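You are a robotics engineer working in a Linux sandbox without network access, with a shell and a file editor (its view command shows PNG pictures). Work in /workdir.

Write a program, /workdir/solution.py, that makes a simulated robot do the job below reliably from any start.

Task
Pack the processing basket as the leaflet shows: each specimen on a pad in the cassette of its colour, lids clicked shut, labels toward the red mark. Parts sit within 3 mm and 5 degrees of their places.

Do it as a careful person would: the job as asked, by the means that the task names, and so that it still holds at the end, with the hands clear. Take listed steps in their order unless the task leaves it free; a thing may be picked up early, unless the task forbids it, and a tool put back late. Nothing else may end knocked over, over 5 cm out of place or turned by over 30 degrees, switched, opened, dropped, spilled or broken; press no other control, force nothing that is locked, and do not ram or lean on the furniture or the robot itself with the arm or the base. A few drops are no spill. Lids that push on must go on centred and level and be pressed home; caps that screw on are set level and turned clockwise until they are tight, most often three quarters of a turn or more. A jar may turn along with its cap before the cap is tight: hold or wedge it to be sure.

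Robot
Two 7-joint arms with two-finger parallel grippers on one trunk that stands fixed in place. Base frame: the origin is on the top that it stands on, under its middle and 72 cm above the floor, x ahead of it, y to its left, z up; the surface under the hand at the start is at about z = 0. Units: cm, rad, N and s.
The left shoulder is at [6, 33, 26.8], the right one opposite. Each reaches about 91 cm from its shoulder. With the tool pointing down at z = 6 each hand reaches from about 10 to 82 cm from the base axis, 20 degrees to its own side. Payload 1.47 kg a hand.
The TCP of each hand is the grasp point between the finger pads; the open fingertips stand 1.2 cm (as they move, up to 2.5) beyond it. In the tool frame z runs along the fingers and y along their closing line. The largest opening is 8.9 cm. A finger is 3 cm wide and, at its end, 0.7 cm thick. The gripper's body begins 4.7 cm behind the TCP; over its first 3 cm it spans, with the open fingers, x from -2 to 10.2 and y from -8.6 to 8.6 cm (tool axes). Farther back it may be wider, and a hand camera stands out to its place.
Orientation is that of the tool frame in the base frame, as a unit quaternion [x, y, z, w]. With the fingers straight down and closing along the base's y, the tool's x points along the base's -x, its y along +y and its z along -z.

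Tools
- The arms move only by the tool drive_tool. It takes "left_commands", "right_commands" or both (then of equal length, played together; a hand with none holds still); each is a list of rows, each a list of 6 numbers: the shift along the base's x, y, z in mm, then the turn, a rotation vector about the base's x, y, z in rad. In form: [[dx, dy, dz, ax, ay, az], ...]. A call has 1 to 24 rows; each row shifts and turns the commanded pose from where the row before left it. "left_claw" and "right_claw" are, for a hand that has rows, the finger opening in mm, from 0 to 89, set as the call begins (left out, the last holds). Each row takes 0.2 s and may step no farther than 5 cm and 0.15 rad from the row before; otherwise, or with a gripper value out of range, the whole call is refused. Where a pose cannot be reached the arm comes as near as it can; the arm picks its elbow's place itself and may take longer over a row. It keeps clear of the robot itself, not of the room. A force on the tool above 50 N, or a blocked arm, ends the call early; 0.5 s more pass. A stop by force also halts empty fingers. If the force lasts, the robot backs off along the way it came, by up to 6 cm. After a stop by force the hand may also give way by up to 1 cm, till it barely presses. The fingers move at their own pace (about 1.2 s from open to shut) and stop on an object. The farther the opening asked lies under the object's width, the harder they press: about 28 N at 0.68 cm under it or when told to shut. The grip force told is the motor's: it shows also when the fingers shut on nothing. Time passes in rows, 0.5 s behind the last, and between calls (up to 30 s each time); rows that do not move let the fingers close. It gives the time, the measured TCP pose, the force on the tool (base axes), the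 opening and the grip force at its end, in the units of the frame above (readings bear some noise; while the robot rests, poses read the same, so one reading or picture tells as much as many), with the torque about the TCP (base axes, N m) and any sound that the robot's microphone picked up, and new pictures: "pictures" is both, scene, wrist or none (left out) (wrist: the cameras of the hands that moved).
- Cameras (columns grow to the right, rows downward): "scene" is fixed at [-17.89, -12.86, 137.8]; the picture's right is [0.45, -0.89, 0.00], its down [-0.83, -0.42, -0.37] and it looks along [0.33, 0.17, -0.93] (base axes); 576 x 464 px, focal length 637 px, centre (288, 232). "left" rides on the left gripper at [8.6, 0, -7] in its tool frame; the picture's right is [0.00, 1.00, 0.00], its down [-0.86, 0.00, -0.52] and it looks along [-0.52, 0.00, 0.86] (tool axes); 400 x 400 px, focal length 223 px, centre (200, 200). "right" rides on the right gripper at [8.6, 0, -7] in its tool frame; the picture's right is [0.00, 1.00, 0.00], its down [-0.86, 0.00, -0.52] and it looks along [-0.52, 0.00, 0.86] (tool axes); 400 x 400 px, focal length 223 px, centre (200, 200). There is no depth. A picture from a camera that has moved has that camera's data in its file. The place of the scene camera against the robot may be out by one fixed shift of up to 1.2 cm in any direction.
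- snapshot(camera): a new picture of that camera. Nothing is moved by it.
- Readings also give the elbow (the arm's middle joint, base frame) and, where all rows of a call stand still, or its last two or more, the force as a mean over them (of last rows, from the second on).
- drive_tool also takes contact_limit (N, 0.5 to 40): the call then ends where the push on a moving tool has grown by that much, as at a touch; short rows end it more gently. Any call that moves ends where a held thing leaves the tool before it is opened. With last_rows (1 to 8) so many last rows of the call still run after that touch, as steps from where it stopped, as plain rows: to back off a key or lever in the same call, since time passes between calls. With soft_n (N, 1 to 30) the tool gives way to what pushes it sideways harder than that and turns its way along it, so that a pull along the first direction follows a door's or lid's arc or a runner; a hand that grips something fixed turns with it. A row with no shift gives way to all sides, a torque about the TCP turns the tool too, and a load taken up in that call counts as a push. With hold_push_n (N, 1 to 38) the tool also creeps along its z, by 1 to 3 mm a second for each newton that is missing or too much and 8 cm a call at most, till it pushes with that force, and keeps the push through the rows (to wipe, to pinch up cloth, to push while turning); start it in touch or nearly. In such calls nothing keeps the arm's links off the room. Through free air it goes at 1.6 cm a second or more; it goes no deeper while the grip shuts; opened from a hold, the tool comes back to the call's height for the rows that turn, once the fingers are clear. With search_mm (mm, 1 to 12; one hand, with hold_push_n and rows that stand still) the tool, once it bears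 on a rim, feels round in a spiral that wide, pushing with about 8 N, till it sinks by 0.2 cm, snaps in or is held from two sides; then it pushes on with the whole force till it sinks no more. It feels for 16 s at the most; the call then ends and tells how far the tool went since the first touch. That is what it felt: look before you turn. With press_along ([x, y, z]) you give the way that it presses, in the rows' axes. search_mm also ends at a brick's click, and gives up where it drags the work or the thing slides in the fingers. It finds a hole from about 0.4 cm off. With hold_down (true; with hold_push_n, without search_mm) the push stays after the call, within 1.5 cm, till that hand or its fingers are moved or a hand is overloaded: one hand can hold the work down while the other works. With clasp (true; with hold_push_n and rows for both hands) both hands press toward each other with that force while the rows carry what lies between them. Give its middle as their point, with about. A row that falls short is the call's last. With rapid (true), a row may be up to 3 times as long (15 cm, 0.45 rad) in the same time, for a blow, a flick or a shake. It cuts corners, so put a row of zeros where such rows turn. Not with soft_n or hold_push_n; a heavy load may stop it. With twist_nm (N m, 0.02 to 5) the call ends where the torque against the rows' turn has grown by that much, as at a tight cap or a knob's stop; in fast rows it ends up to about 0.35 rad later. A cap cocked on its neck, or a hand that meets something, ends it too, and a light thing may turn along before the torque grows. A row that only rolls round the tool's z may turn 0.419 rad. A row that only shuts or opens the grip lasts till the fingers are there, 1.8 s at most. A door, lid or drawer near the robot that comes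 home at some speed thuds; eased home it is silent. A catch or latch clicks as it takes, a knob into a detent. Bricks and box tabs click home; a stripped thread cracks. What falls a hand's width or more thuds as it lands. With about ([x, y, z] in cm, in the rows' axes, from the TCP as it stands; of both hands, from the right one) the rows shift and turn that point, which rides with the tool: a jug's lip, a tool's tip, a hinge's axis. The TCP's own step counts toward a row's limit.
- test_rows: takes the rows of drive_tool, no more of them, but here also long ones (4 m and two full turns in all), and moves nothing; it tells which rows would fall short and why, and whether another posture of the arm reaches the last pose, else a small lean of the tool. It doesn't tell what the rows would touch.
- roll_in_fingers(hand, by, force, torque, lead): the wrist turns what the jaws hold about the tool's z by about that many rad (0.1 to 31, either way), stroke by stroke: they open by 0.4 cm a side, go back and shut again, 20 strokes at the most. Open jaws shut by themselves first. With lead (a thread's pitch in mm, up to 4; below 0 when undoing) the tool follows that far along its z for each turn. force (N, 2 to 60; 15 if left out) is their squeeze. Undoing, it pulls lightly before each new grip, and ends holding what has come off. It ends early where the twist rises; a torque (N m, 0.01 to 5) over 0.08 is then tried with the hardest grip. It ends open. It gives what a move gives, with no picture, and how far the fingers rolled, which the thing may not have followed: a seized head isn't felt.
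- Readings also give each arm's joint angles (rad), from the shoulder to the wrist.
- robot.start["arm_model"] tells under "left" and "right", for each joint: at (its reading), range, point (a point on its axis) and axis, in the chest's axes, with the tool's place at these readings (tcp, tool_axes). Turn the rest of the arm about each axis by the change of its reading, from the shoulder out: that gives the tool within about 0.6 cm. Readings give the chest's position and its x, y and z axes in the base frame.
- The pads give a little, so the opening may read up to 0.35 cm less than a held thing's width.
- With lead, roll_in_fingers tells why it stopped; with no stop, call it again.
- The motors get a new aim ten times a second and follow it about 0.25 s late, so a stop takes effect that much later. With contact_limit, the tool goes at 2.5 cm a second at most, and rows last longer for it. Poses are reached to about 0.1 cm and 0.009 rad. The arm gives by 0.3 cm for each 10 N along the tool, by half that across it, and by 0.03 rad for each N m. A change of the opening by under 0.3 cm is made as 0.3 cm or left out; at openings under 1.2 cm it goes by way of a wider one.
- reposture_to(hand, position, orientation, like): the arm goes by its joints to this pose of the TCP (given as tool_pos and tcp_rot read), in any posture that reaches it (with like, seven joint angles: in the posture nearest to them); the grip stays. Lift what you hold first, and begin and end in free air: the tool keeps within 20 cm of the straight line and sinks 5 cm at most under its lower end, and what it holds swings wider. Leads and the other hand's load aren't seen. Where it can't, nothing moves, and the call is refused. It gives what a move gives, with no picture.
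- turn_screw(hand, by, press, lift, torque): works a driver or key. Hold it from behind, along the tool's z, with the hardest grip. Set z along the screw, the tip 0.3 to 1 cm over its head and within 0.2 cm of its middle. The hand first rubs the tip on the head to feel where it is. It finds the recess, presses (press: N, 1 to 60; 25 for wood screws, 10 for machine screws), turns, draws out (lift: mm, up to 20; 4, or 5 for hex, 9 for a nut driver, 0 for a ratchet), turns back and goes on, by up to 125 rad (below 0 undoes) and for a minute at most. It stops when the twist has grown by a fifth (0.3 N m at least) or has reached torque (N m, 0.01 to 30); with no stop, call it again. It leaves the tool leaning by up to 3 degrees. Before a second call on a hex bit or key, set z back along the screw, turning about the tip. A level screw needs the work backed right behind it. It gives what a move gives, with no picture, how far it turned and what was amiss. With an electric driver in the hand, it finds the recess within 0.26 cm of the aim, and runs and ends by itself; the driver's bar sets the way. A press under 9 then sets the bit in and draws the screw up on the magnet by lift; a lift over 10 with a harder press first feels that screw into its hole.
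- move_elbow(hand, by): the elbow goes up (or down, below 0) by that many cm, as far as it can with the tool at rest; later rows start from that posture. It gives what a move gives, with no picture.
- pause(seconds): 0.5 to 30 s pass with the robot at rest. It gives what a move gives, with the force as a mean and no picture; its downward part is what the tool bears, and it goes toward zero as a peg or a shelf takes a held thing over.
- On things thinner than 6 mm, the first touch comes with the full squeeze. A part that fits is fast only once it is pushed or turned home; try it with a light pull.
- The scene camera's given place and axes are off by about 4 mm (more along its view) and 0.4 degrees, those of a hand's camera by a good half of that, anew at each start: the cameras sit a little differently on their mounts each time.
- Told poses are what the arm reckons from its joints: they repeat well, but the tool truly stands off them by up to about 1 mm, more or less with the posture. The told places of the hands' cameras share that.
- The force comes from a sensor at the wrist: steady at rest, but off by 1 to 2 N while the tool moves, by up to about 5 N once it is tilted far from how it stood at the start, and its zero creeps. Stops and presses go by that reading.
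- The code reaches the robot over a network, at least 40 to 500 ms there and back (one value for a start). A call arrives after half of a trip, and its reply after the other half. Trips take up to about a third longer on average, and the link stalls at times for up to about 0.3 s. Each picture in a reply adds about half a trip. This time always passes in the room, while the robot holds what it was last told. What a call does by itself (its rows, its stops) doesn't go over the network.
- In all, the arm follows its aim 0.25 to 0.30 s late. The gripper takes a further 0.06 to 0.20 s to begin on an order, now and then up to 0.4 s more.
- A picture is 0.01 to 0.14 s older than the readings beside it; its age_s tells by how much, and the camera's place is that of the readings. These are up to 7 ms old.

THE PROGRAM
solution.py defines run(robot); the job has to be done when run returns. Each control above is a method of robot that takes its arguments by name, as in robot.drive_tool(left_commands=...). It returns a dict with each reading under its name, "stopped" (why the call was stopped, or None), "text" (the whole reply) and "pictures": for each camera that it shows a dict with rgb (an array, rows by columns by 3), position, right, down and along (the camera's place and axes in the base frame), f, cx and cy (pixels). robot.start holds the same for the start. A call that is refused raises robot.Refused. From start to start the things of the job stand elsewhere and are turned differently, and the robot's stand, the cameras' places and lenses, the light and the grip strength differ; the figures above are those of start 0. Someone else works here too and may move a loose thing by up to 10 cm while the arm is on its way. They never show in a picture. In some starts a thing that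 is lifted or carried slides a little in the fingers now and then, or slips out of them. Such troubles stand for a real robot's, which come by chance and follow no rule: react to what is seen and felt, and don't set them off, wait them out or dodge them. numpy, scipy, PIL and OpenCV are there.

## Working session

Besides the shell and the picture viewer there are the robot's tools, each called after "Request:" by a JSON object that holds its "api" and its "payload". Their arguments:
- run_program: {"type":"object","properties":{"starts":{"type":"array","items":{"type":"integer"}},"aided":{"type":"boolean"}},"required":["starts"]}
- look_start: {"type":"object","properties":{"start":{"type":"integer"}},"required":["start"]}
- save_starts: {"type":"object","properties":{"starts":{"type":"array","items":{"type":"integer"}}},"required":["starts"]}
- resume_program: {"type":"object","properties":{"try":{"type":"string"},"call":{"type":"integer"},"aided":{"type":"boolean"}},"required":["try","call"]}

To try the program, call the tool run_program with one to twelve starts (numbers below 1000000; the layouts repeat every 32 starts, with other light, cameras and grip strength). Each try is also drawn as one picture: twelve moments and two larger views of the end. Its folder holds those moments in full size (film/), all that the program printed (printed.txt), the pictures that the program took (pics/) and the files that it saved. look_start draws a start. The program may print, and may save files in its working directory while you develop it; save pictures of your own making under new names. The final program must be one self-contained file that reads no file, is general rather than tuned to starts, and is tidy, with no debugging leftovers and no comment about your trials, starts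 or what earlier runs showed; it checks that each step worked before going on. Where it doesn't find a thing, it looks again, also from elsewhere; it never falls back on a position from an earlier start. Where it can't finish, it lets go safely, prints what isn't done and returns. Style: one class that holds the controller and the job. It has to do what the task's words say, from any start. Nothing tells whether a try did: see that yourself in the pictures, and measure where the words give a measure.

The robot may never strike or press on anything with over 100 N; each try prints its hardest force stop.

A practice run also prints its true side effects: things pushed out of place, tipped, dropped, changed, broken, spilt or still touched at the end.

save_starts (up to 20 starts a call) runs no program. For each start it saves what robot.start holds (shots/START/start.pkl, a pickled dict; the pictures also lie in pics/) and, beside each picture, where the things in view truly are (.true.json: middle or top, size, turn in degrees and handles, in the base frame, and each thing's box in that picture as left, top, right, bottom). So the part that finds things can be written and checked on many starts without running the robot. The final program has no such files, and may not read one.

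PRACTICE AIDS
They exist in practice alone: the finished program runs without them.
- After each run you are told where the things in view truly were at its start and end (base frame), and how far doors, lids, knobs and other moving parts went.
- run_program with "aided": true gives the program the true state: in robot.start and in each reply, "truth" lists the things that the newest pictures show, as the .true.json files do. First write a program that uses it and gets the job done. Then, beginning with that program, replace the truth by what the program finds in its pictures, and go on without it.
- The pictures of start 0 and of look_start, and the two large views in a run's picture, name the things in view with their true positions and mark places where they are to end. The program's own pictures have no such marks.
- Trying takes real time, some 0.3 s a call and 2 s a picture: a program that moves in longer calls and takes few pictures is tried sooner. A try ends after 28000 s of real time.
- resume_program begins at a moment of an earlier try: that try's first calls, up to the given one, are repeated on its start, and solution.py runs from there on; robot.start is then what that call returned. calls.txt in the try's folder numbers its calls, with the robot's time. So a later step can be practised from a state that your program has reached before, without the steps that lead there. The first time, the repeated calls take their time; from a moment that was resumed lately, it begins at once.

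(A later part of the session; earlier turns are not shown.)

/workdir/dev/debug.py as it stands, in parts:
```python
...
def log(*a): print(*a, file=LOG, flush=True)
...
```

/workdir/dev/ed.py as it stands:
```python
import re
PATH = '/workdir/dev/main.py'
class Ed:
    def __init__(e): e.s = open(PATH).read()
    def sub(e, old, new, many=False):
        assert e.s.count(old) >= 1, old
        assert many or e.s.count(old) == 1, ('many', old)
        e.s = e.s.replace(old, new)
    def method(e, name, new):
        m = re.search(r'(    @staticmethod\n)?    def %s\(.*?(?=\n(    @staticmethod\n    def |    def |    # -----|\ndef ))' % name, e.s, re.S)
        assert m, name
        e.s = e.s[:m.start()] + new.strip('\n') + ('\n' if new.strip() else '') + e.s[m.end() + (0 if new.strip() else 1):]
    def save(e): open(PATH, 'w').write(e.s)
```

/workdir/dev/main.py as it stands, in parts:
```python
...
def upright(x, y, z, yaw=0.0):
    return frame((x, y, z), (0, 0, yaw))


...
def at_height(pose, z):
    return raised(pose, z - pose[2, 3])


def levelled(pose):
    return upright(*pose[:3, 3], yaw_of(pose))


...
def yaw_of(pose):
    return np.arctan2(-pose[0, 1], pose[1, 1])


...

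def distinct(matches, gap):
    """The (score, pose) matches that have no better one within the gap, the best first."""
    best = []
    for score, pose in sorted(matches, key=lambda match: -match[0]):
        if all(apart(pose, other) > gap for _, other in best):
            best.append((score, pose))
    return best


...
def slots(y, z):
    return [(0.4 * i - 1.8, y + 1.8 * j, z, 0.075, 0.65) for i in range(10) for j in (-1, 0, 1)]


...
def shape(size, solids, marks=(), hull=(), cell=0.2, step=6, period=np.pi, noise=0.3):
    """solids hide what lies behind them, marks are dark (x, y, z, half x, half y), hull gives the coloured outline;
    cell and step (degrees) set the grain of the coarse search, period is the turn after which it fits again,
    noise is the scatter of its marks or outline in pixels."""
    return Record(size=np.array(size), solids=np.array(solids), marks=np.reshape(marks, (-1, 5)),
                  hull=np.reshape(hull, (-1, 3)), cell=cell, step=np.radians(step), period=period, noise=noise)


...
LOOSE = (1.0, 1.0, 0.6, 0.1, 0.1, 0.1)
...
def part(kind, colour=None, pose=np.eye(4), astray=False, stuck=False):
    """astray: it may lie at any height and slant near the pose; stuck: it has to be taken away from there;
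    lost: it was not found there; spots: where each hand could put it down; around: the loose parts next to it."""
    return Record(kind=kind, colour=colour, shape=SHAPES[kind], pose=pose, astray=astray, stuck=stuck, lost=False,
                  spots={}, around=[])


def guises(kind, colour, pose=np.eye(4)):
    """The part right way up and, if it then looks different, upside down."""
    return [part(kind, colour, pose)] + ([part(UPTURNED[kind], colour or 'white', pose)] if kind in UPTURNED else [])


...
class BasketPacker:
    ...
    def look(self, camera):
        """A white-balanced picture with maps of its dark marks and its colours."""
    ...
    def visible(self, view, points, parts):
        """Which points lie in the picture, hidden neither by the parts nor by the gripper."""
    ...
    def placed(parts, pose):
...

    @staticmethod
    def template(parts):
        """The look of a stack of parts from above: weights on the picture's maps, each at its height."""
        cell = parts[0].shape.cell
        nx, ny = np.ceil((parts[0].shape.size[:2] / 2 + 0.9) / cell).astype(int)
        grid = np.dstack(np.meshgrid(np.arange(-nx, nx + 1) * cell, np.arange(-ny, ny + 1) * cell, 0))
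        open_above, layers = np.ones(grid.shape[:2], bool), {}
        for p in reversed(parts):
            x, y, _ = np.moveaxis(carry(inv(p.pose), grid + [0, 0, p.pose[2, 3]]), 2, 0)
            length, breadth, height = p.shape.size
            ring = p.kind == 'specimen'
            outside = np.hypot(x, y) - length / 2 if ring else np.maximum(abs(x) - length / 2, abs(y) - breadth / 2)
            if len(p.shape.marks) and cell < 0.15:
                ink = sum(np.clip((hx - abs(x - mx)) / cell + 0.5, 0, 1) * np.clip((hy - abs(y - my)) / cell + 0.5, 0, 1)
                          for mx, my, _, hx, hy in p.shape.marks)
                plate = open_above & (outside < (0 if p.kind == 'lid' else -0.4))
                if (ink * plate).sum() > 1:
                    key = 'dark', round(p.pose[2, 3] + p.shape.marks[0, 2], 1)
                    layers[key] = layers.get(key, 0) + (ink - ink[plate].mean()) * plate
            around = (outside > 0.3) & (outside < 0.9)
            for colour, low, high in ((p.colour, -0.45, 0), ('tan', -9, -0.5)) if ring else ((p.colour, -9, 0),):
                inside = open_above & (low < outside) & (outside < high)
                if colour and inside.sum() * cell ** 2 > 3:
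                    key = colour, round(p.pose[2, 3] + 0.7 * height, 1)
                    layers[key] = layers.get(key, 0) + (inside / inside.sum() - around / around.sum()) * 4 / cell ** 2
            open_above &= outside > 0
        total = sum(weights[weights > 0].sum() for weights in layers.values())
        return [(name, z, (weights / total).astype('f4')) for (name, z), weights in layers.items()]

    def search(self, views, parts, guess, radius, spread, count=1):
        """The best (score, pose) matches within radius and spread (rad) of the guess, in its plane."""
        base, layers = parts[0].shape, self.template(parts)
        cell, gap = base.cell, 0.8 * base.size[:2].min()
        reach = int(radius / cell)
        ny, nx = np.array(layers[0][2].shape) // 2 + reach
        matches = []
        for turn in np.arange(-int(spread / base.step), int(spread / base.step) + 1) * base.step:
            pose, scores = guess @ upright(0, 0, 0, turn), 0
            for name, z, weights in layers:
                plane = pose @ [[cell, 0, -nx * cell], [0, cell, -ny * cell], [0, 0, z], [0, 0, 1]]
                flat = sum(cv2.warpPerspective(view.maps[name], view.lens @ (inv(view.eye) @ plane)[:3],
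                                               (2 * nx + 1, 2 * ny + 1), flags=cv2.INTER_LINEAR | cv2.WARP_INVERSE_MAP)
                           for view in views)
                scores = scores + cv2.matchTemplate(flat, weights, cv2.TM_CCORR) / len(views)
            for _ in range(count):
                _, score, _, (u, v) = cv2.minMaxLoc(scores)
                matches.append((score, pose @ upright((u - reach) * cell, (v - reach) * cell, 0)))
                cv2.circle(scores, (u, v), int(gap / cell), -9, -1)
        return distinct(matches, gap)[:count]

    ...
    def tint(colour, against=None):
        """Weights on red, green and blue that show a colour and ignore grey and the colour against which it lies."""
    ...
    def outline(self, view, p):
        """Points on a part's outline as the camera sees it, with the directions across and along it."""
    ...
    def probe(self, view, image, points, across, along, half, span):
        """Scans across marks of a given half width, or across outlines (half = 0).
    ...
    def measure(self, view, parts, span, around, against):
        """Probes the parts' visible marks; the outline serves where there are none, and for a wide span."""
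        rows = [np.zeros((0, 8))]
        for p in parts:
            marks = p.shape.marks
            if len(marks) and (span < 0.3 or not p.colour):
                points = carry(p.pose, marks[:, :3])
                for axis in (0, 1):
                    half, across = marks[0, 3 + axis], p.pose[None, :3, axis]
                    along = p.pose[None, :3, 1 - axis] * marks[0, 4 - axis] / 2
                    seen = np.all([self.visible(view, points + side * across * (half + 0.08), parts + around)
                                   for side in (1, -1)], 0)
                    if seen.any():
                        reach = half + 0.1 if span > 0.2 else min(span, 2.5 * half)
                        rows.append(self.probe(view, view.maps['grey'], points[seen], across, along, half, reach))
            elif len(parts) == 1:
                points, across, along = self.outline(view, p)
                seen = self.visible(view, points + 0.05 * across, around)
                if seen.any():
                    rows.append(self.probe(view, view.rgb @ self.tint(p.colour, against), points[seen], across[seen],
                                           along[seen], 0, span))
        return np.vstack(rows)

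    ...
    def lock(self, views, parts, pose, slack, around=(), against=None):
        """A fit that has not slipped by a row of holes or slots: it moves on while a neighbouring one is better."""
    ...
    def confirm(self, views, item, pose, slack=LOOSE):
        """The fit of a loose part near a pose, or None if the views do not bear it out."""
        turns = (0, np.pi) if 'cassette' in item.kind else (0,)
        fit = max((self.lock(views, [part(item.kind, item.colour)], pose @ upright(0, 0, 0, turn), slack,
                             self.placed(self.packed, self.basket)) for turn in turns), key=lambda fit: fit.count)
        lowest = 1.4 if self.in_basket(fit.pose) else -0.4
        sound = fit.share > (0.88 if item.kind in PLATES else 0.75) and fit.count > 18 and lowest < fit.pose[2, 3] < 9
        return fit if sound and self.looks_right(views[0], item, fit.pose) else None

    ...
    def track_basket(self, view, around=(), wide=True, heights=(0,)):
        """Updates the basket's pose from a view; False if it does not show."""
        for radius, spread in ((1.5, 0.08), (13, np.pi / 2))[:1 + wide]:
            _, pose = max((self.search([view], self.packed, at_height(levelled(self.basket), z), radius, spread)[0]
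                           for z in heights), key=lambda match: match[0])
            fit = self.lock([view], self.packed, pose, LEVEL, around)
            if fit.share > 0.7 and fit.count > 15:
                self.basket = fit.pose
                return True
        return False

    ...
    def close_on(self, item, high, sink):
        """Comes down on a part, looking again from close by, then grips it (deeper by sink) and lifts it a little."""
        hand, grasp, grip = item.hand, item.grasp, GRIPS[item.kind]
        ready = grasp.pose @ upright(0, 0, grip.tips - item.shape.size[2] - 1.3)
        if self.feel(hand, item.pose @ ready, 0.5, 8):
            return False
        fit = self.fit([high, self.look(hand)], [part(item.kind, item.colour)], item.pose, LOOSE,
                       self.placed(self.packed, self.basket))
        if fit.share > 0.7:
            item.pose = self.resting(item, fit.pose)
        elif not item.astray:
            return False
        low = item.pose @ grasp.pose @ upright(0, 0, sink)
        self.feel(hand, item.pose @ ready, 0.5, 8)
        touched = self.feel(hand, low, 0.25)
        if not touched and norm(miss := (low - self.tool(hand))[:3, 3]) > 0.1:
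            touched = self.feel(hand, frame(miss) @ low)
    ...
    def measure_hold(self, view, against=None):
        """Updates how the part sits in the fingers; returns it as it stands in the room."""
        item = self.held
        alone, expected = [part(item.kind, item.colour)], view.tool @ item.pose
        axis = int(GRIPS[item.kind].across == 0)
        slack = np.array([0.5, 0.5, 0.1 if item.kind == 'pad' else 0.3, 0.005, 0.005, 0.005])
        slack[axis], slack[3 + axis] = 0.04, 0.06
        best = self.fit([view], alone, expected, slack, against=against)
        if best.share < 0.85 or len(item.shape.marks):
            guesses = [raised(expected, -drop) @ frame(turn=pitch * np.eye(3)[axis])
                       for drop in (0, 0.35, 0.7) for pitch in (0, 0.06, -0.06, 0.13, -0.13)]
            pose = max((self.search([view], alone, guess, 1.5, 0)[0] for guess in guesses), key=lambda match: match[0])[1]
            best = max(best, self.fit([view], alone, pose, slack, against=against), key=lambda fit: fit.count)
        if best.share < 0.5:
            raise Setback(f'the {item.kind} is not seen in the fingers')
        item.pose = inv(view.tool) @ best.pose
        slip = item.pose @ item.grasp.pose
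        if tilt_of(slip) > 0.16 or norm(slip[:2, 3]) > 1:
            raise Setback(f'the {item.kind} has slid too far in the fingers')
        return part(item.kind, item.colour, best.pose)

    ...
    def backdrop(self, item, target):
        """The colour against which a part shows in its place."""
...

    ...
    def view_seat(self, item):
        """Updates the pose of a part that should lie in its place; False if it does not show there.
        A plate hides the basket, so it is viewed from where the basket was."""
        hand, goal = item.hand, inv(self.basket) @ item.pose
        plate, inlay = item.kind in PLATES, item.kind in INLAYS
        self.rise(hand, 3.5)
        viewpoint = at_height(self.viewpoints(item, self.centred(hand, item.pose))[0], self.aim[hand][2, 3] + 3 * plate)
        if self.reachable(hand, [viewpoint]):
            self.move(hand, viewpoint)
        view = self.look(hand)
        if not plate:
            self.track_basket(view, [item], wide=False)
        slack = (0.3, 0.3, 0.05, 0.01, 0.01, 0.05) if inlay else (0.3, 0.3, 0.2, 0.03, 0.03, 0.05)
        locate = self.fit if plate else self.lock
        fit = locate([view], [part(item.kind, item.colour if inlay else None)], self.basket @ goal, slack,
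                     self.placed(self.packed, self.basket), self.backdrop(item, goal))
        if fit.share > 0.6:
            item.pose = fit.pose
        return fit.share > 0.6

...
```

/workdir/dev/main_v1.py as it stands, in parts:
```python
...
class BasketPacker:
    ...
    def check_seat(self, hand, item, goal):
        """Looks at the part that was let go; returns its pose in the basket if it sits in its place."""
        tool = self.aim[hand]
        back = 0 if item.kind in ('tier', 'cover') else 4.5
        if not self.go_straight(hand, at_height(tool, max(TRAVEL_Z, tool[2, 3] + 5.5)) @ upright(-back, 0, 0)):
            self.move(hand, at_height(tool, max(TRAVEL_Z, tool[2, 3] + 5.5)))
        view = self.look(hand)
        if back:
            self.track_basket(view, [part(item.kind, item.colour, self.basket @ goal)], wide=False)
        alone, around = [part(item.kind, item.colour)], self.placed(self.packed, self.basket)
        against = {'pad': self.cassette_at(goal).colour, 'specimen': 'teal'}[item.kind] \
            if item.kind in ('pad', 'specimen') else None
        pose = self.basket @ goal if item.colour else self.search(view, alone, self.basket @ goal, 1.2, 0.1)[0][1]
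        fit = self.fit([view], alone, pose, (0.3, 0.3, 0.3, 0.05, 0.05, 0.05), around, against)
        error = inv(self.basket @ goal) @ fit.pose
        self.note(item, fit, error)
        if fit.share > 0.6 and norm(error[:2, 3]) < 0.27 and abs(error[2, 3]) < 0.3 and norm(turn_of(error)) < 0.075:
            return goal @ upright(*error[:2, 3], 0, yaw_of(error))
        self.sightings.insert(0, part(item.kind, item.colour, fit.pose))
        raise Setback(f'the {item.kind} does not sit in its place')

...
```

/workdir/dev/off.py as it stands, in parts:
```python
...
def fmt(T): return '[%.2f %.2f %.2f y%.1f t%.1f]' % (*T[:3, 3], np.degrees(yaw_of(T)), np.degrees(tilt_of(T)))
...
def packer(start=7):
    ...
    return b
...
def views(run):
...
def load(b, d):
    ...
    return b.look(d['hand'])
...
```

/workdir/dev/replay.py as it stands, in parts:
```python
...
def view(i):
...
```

View /tmp/a.png

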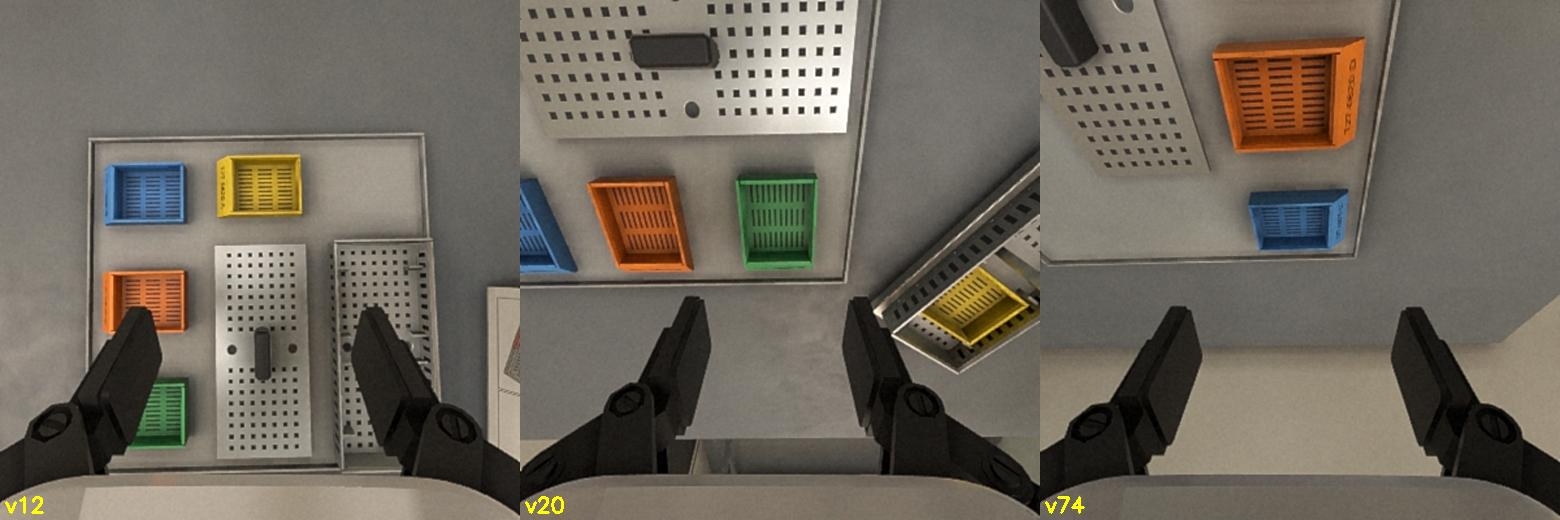

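```bash
cd /workdir/dev; cp main_v11.py main.py; cat > e24.py <<'EOF'
from ed import Ed
e=Ed()
e.sub('''def guises(kind''','''def traced(item):
    """A part as it is best fitted: by its marks if it has any, or else by its coloured outline."""
    return [part(item.kind, None if len(item.shape.marks) else item.colour)]


def guises(kind''')
e.sub('''def distinct(matches''','''def best_of(matches):
    """The pose of the best among (score, pose) matches."""
    return max(matches, key=lambda match: match[0])[1]


def distinct(matches''')
e.sub('''    def template(parts):
        """The look of a stack of parts from above: weights on the picture's maps, each at its height."""
        cell = parts[0].shape.cell
''','''    def template(parts, cell):
        """The look of a stack of parts from above: weights on the picture's maps, each at its height."""
''')
e.sub('''        """The best (score, pose) matches within radius and spread (rad) of the guess, in its plane."""
        base, layers = parts[0].shape, self.template(parts)
        cell, gap = base.cell, 0.8 * base.size[:2].min()
        reach = int(radius / cell)
''','''        """The best (score, pose) matches within radius and spread (rad) of the guess, in its plane.
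        A narrow search is always fine enough to show holes and slots."""
        base = parts[0].shape
        cell, step = np.array([base.cell, base.step]) / (2 if radius < 2 and base.cell > 0.15 else 1)
        layers, reach, gap = self.template(parts, cell), int(radius / cell), 0.8 * base.size[:2].min()
''')
e.sub("np.arange(-int(spread / base.step), int(spread / base.step) + 1) * base.step","np.arange(-int(spread / step), int(spread / step) + 1) * step")
e.sub('''        """Probes the parts' visible marks; the outline serves where there are none, and for a wide span."""
        rows = [np.zeros((0, 8))]
        for p in parts:
            marks = p.shape.marks
            if len(marks) and (span < 0.3 or not p.colour):
''','''        """Probes the outline of a single coloured part, or else the parts' visible marks."""
        rows = [np.zeros((0, 8))]
        for p in parts:
            marks = p.shape.marks
            if parts[0].colour:
                points, across, along = self.outline(view, p)
                seen = self.visible(view, points + 0.05 * across, around)
                if seen.any():
                    rows.append(self.probe(view, view.rgb @ self.tint(p.colour, against), points[seen], across[seen],
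                                           along[seen], 0, span))
            elif len(marks):
''')
e.sub('''            elif len(parts) == 1:
                points, across, along = self.outline(view, p)
                seen = self.visible(view, points + 0.05 * across, around)
                if seen.any():
                    rows.append(self.probe(view, view.rgb @ self.tint(p.colour, against), points[seen], across[seen],
                                           along[seen], 0, span))
''','')
e.sub('''        turns = (0, np.pi) if 'cassette' in item.kind else (0,)
        fit = max((self.lock(views, [part(item.kind, item.colour)], pose @ upright(0, 0, 0, turn), slack,
                             self.placed(self.packed, self.basket)) for turn in turns), key=lambda fit: fit.count)
''','''        alone, around = [part(item.kind, item.colour)], self.placed(self.packed, self.basket)
        poses = [pose, pose @ upright(0, 0, 0, np.pi)][:1 + ('cassette' in item.kind)]
        if item.kind == 'cassette':  # its slots lie off its middle, away from the label
            poses += [self.fit(views, alone, guess, slack, around).pose for guess in poses]
            poses = [best_of(self.search(views, alone, guess, 0.8, 0.11)[0] for guess in poses)]
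        fit = max((self.lock(views, traced(item), guess, slack, around) for guess in poses), key=lambda fit: fit.count)
''')
e.sub('''            _, pose = max((self.search([view], self.packed, at_height(levelled(self.basket), z), radius, spread)[0]
                           for z in heights), key=lambda match: match[0])
''','''            pose = best_of(self.search([view], self.packed, at_height(levelled(self.basket), z), radius, spread)[0]
                           for z in heights)
''')
e.sub('''        fit = self.fit([high, self.look(hand)], [part(item.kind, item.colour)], item.pose, LOOSE,
                       self.placed(self.packed, self.basket))
''','''        fit = self.fit([high, self.look(hand)], traced(item), item.pose, LOOSE, self.placed(self.packed, self.basket))
''')
e.sub("best = self.fit([view], alone, expected, slack, against=against)","best = self.fit([view], traced(item), expected, slack, against=against)")
e.sub('''            pose = max((self.search([view], alone, guess, 1.5, 0)[0] for guess in guesses), key=lambda match: match[0])[1]
            best = max(best, self.fit([view], alone, pose, slack, against=against), key=lambda fit: fit.count)
''','''            pose = best_of(self.search([view], alone, guess, 1.5, 0)[0] for guess in guesses)
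            best = max(best, self.fit([view], traced(item), pose, slack, against=against), key=lambda fit: fit.count)
''')
e.sub('''        fit = locate([view], [part(item.kind, item.colour if inlay else None)], self.basket @ goal, slack,
                     self.placed(self.packed, self.basket), self.backdrop(item, goal))
''','''        fit = locate([view], traced(item), self.basket @ goal, slack, self.placed(self.packed, self.basket),
                     self.backdrop(item, goal))
''')
e.save()
EOF
python3 e24.py; python3 lint.py; cat > t_cas.py <<'EOF'
from off import *
import os,re
rng=np.random.default_rng(0); R=[]; n=0
for run in sorted(os.listdir('../runs')):
    if run[:3] not in ('028','029','030','031','033'): continue
    V=views(run); b=packer(int(run[9:])); S=[]
    se=b.search
    def spy(*a):
        r=se(*a); S.append(r[0][0]); return r
    b.search=spy
    for l in open('../runs/%s/log.txt'%run):
        if l.startswith('=='): col=l.split()[2]
        m=re.search(r'v(\d+) inspect \d+:cassette \w+ \[(\S+) (\S+)',l)
        if not m: continue
        d=V[int(m[1])]; v=load(b,d)
        t=min([t for t in d['truth'] if 'large' in t['name']],key=lambda t:norm(np.array(t['centre'][:2])-(float(m[2]),float(m[3]))))
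        T=upright(*t['centre'][:2],0.4 if t['centre'][2]>1.1 else 0,np.radians(t['yaw']))
        if t['tilt']>1 or norm(np.array(t['centre'][:2])-(float(m[2]),float(m[3])))>4: continue
        for k in range(2):
            g=T@upright(*rng.normal(0,0.2,2),0,rng.normal(0,0.03)); S.clear()
            f=b.confirm([v],part('cassette',col),g)
            e=inv(T)@f.pose if f else np.eye(4)
            R.append([f.share if f else 0,norm(e[:3,3]),abs(yaw_of(e)),max(S[0::2])-max(S[1::2])])
            if (R[-1][0]<0.85 or R[-1][1]>0.4 or R[-1][2]>0.1) and (n:=n+1)<14: print(run,m[1],col,fmt(e),np.array(R[-1]),np.array(S))
R=np.array(R); print(len(R),R.min(0),R.max(0),np.sort(R[:,3])[[0,1,2,5,20,200]])
EOF
time python3 t_cas.py; cat replay.py | head -30
```

```text
never called __init__
unknown attrs set()
unused top []
long lines [842, 1270] lines 1489
028_start89 72 blue [0.06 -0.02 0.03 y0.4 t1.3] [0.76 0.07 0.01 0.13] [0.57 0.42 0.56 0.44]
028_start89 72 blue [0.05 -0.02 0.02 y0.4 t1.4] [0.76 0.06 0.01 0.13] [0.57 0.42 0.56 0.44]
028_start89 73 blue [0.08 -0.03 0.05 y0.1 t1.1] [0.85 0.1  0.   0.09] [0.54 0.45 0.52 0.41]
030_start103 18 green [0.02 1.38 0.11 y-179.8 t0.6] [ 1.    1.38  3.14 -0.06] [0.84 0.9  0.84 0.89]
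030_start103 18 green [0.00 0.00 0.00 y-0.0 t0.0] [ 0.    0.    0.   -0.03] [0.76 0.81 0.84 0.88]
031_start131 23 green [-0.00 1.32 0.13 y179.6 t0.7] [ 1.    1.32  3.13 -0.06] [0.85 0.91 0.84 0.88]
031_start131 23 green [0.00 0.00 0.00 y-0.0 t0.0] [ 0.    0.    0.   -0.04] [0.83 0.86 0.84 0.88]
033_start128 71 blue [-0.04 1.30 0.08 y-179.7 t0.4] [ 1.    1.3   3.14 -0.  ] [1.03 0.86 1.05 1.05]
033_start144 20 green [-0.05 1.25 0.11 y-179.4 t0.2] [ 1.    1.26  3.13 -0.03] [1.06 0.85 1.07 1.11]
033_start144 74 orange [0.00 0.00 0.00 y-0.0 t0.0] [ 0.  0.  0. -0.] [0.87 0.87 0.9  0.91]
033_start144 74 orange [0.00 0.00 0.00 y-0.0 t0.0] [ 0.  0.  0. -0.] [0.75 0.83 0.9  0.91]
596 [ 0.    0.    0.   -0.06] [1.   1.38 3.14 0.38] [-0.06 -0.06 -0.04 -0.    0.04  0.17]
# replay.py RUN sigma noise gain : the vision steps on degraded pictures
import sys; sys.path.insert(0,'/workdir/dev')
from off import *
from blur import sigma
import re, collections, warnings
warnings.simplefilter('ignore')
run=sys.argv[1]; S,N,G=map(float,sys.argv[2:5]); V=views(run); b=packer(int(run.split('start')[1])); rng=np.random.default_rng(0)
s0={h:np.median([sigma(rgb(d)) for d in [d for d in V if d['hand']==h][:6]]) for h in HANDS}
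def view(i):
    d=V[i]; im=rgb(d).astype('f4'); add=S*S-s0[d['hand']]**2
    if add>0.05: im=cv2.GaussianBlur(im,(0,0),np.sqrt(add))
    im=np.clip(im*G+rng.normal(0,N,im.shape[:2]+(1,))+rng.normal(0,N/2,im.shape),0,255).astype('u1')
    return load(b,dict(d,pic=dict(d['pic'],rgb=im)))
R=collections.defaultdict(list); last=[]
of=b.fit
def fit(*a,**k): f=of(*a,**k); last.append(f); return f
b.fit=fit
def best(): return round(float(max(f.share for f in last)),2) if last else 0
kind='start'; nh=0
for l in open('/workdir/runs/%s/log.txt'%run):
    if l.startswith('=='): n=int(l.split()[1].split(':')[0]); kind,colour,x,z=LEAFLET[n-1]; nh=0
    m=re.search(r'v(\d+) (inspect|hold|seat|detect|basket) (.*)',l)
    if not m: continue
    i=int(m[1]); last.clear(); P=[upright(*map(float,p[:3]),np.radians(float(p[3]))) for p in re.findall(r'\[([-0-9.]+) (\S+) (\S+) y(\S+) t',l)]
    if m[2]=='detect':
        k,c,rad=m[3].split()[:3]
        if rad=='30' and P:
            v=view(i); Q=b.detect(v,part(k,None if c=='None' else c),carry(v.tool,(-4,0,0))[:2],30)
            R['detect',k].append((round(float(np.mean([any(apart(p,q)<2 for q in Q) for p in P[:1 if k=='basket' else 9]])),2),i))
    elif m[2]=='basket' and kind=='start':
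real	1m11.958s
user	1m11.471s
sys	0m0.589s
```

```bash
cd /workdir; ls dev | head -80; wc -l dev/main.py dev/main_v11.py; diff dev/main_v11.py dev/main.py
```

```text
bias.py
blur.py
debug.py
e1.py
e10.py
e11.py
e12.py
e13.py
e14.py
e15.py
e16.py
e17.py
e18.py
e19.py
e2.py
e20.py
e21.py
e22.py
e23.py
e24.py
e3.py
e4.py
e5.py
e6.py
e7.py
e8.py
e9.py
ed.py
elb.py
ev.sh
exp.py
exp1.py
exp2.py
geo.py
kin.py
leaf.py
lg.sh
lint.py
main.py
main_v1.py
main_v10.py
main_v11.py
main_v2.py
main_v3.py
main_v4.py
main_v5.py
main_v6.py
main_v7.py
main_v8.py
main_v9.py
mkresume.py
mont.py
motion.py
near.py
off.py
replay.py
shares.py
show.py
t2.py
t3.py
t4.py
t5.py
t6.py
t_cal.py
t_cas.py
t_rect.py
t_spec.py
t_spots.py
t_spots2.py
top.py
tv1.py
tv2.py
tv3.py
vision.py
xlib.py
  1489 dev/main.py
  1477 dev/main_v11.py
  2966 total
62a63,67
> def best_of(matches):
>     """The pose of the best among (score, pose) matches."""
>     return max(matches, key=lambda match: match[0])[1]
> 
> 
202a208,212
> def traced(item):
>     """A part as it is best fitted: by its marks if it has any, or else by its coloured outline."""
>     return [part(item.kind, None if len(item.shape.marks) else item.colour)]
> 
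> 
545c555
<     def template(parts):
---
>     def template(parts, cell):
547d556
<         cell = parts[0].shape.cell
574,577c583,587
<         """The best (score, pose) matches within radius and spread (rad) of the guess, in its plane."""
<         base, layers = parts[0].shape, self.template(parts)
<         cell, gap = base.cell, 0.8 * base.size[:2].min()
<         reach = int(radius / cell)
---
>         """The best (score, pose) matches within radius and spread (rad) of the guess, in its plane.
>         A narrow search is always fine enough to show holes and slots."""
>         base = parts[0].shape
>         cell, step = np.array([base.cell, base.step]) / (2 if radius < 2 and base.cell > 0.15 else 1)
>         layers, reach, gap = self.template(parts, cell), int(radius / cell), 0.8 * base.size[:2].min()
580c590
<         for turn in np.arange(-int(spread / base.step), int(spread / base.step) + 1) * base.step:
---
>         for turn in np.arange(-int(spread / step), int(spread / step) + 1) * step:
648c658
<         """Probes the parts' visible marks; the outline serves where there are none, and for a wide span."""
---
>         """Probes the outline of a single coloured part, or else the parts' visible marks."""
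652c662,668
<             if len(marks) and (span < 0.3 or not p.colour):
---
>             if parts[0].colour:
>                 points, across, along = self.outline(view, p)
>                 seen = self.visible(view, points + 0.05 * across, around)
>                 if seen.any():
>                     rows.append(self.probe(view, view.rgb @ self.tint(p.colour, against), points[seen], across[seen],
>                                            along[seen], 0, span))
>             elif len(marks):
662,667d677
<             elif len(parts) == 1:
<                 points, across, along = self.outline(view, p)
<                 seen = self.visible(view, points + 0.05 * across, around)
<                 if seen.any():
<                     rows.append(self.probe(view, view.rgb @ self.tint(p.colour, against), points[seen], across[seen],
<                                            along[seen], 0, span))
789,791c799,804
<         turns = (0, np.pi) if 'cassette' in item.kind else (0,)
<         fit = max((self.lock(views, [part(item.kind, item.colour)], pose @ upright(0, 0, 0, turn), slack,
<                              self.placed(self.packed, self.basket)) for turn in turns), key=lambda fit: fit.count)
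---
>         alone, around = [part(item.kind, item.colour)], self.placed(self.packed, self.basket)
>         poses = [pose, pose @ upright(0, 0, 0, np.pi)][:1 + ('cassette' in item.kind)]
>         if item.kind == 'cassette':  # its slots lie off its middle, away from the label
>             poses += [self.fit(views, alone, guess, slack, around).pose for guess in poses]
>             poses = [best_of(self.search(views, alone, guess, 0.8, 0.11)[0] for guess in poses)]
>         fit = max((self.lock(views, traced(item), guess, slack, around) for guess in poses), key=lambda fit: fit.count)
877,878c890,891
<             _, pose = max((self.search([view], self.packed, at_height(levelled(self.basket), z), radius, spread)[0]
<                            for z in heights), key=lambda match: match[0])
---
>             pose = best_of(self.search([view], self.packed, at_height(levelled(self.basket), z), radius, spread)[0]
>                            for z in heights)
1074,1075c1087
<         fit = self.fit([high, self.look(hand)], [part(item.kind, item.colour)], item.pose, LOOSE,
<                        self.placed(self.packed, self.basket))
---
>         fit = self.fit([high, self.look(hand)], traced(item), item.pose, LOOSE, self.placed(self.packed, self.basket))
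1224c1236
<         best = self.fit([view], alone, expected, slack, against=against)
---
>         best = self.fit([view], traced(item), expected, slack, against=against)
1228,1229c1240,1241
<             pose = max((self.search([view], alone, guess, 1.5, 0)[0] for guess in guesses), key=lambda match: match[0])[1]
<             best = max(best, self.fit([view], alone, pose, slack, against=against), key=lambda fit: fit.count)
---
>             pose = best_of(self.search([view], alone, guess, 1.5, 0)[0] for guess in guesses)
>             best = max(best, self.fit([view], traced(item), pose, slack, against=against), key=lambda fit: fit.count)
1362,1363c1374,1375
<         fit = locate([view], [part(item.kind, item.colour if inlay else None)], self.basket @ goal, slack,
<                      self.placed(self.packed, self.basket), self.backdrop(item, goal))
---
>         fit = locate([view], traced(item), self.basket @ goal, slack, self.placed(self.packed, self.basket),
>                      self.backdrop(item, goal))
```

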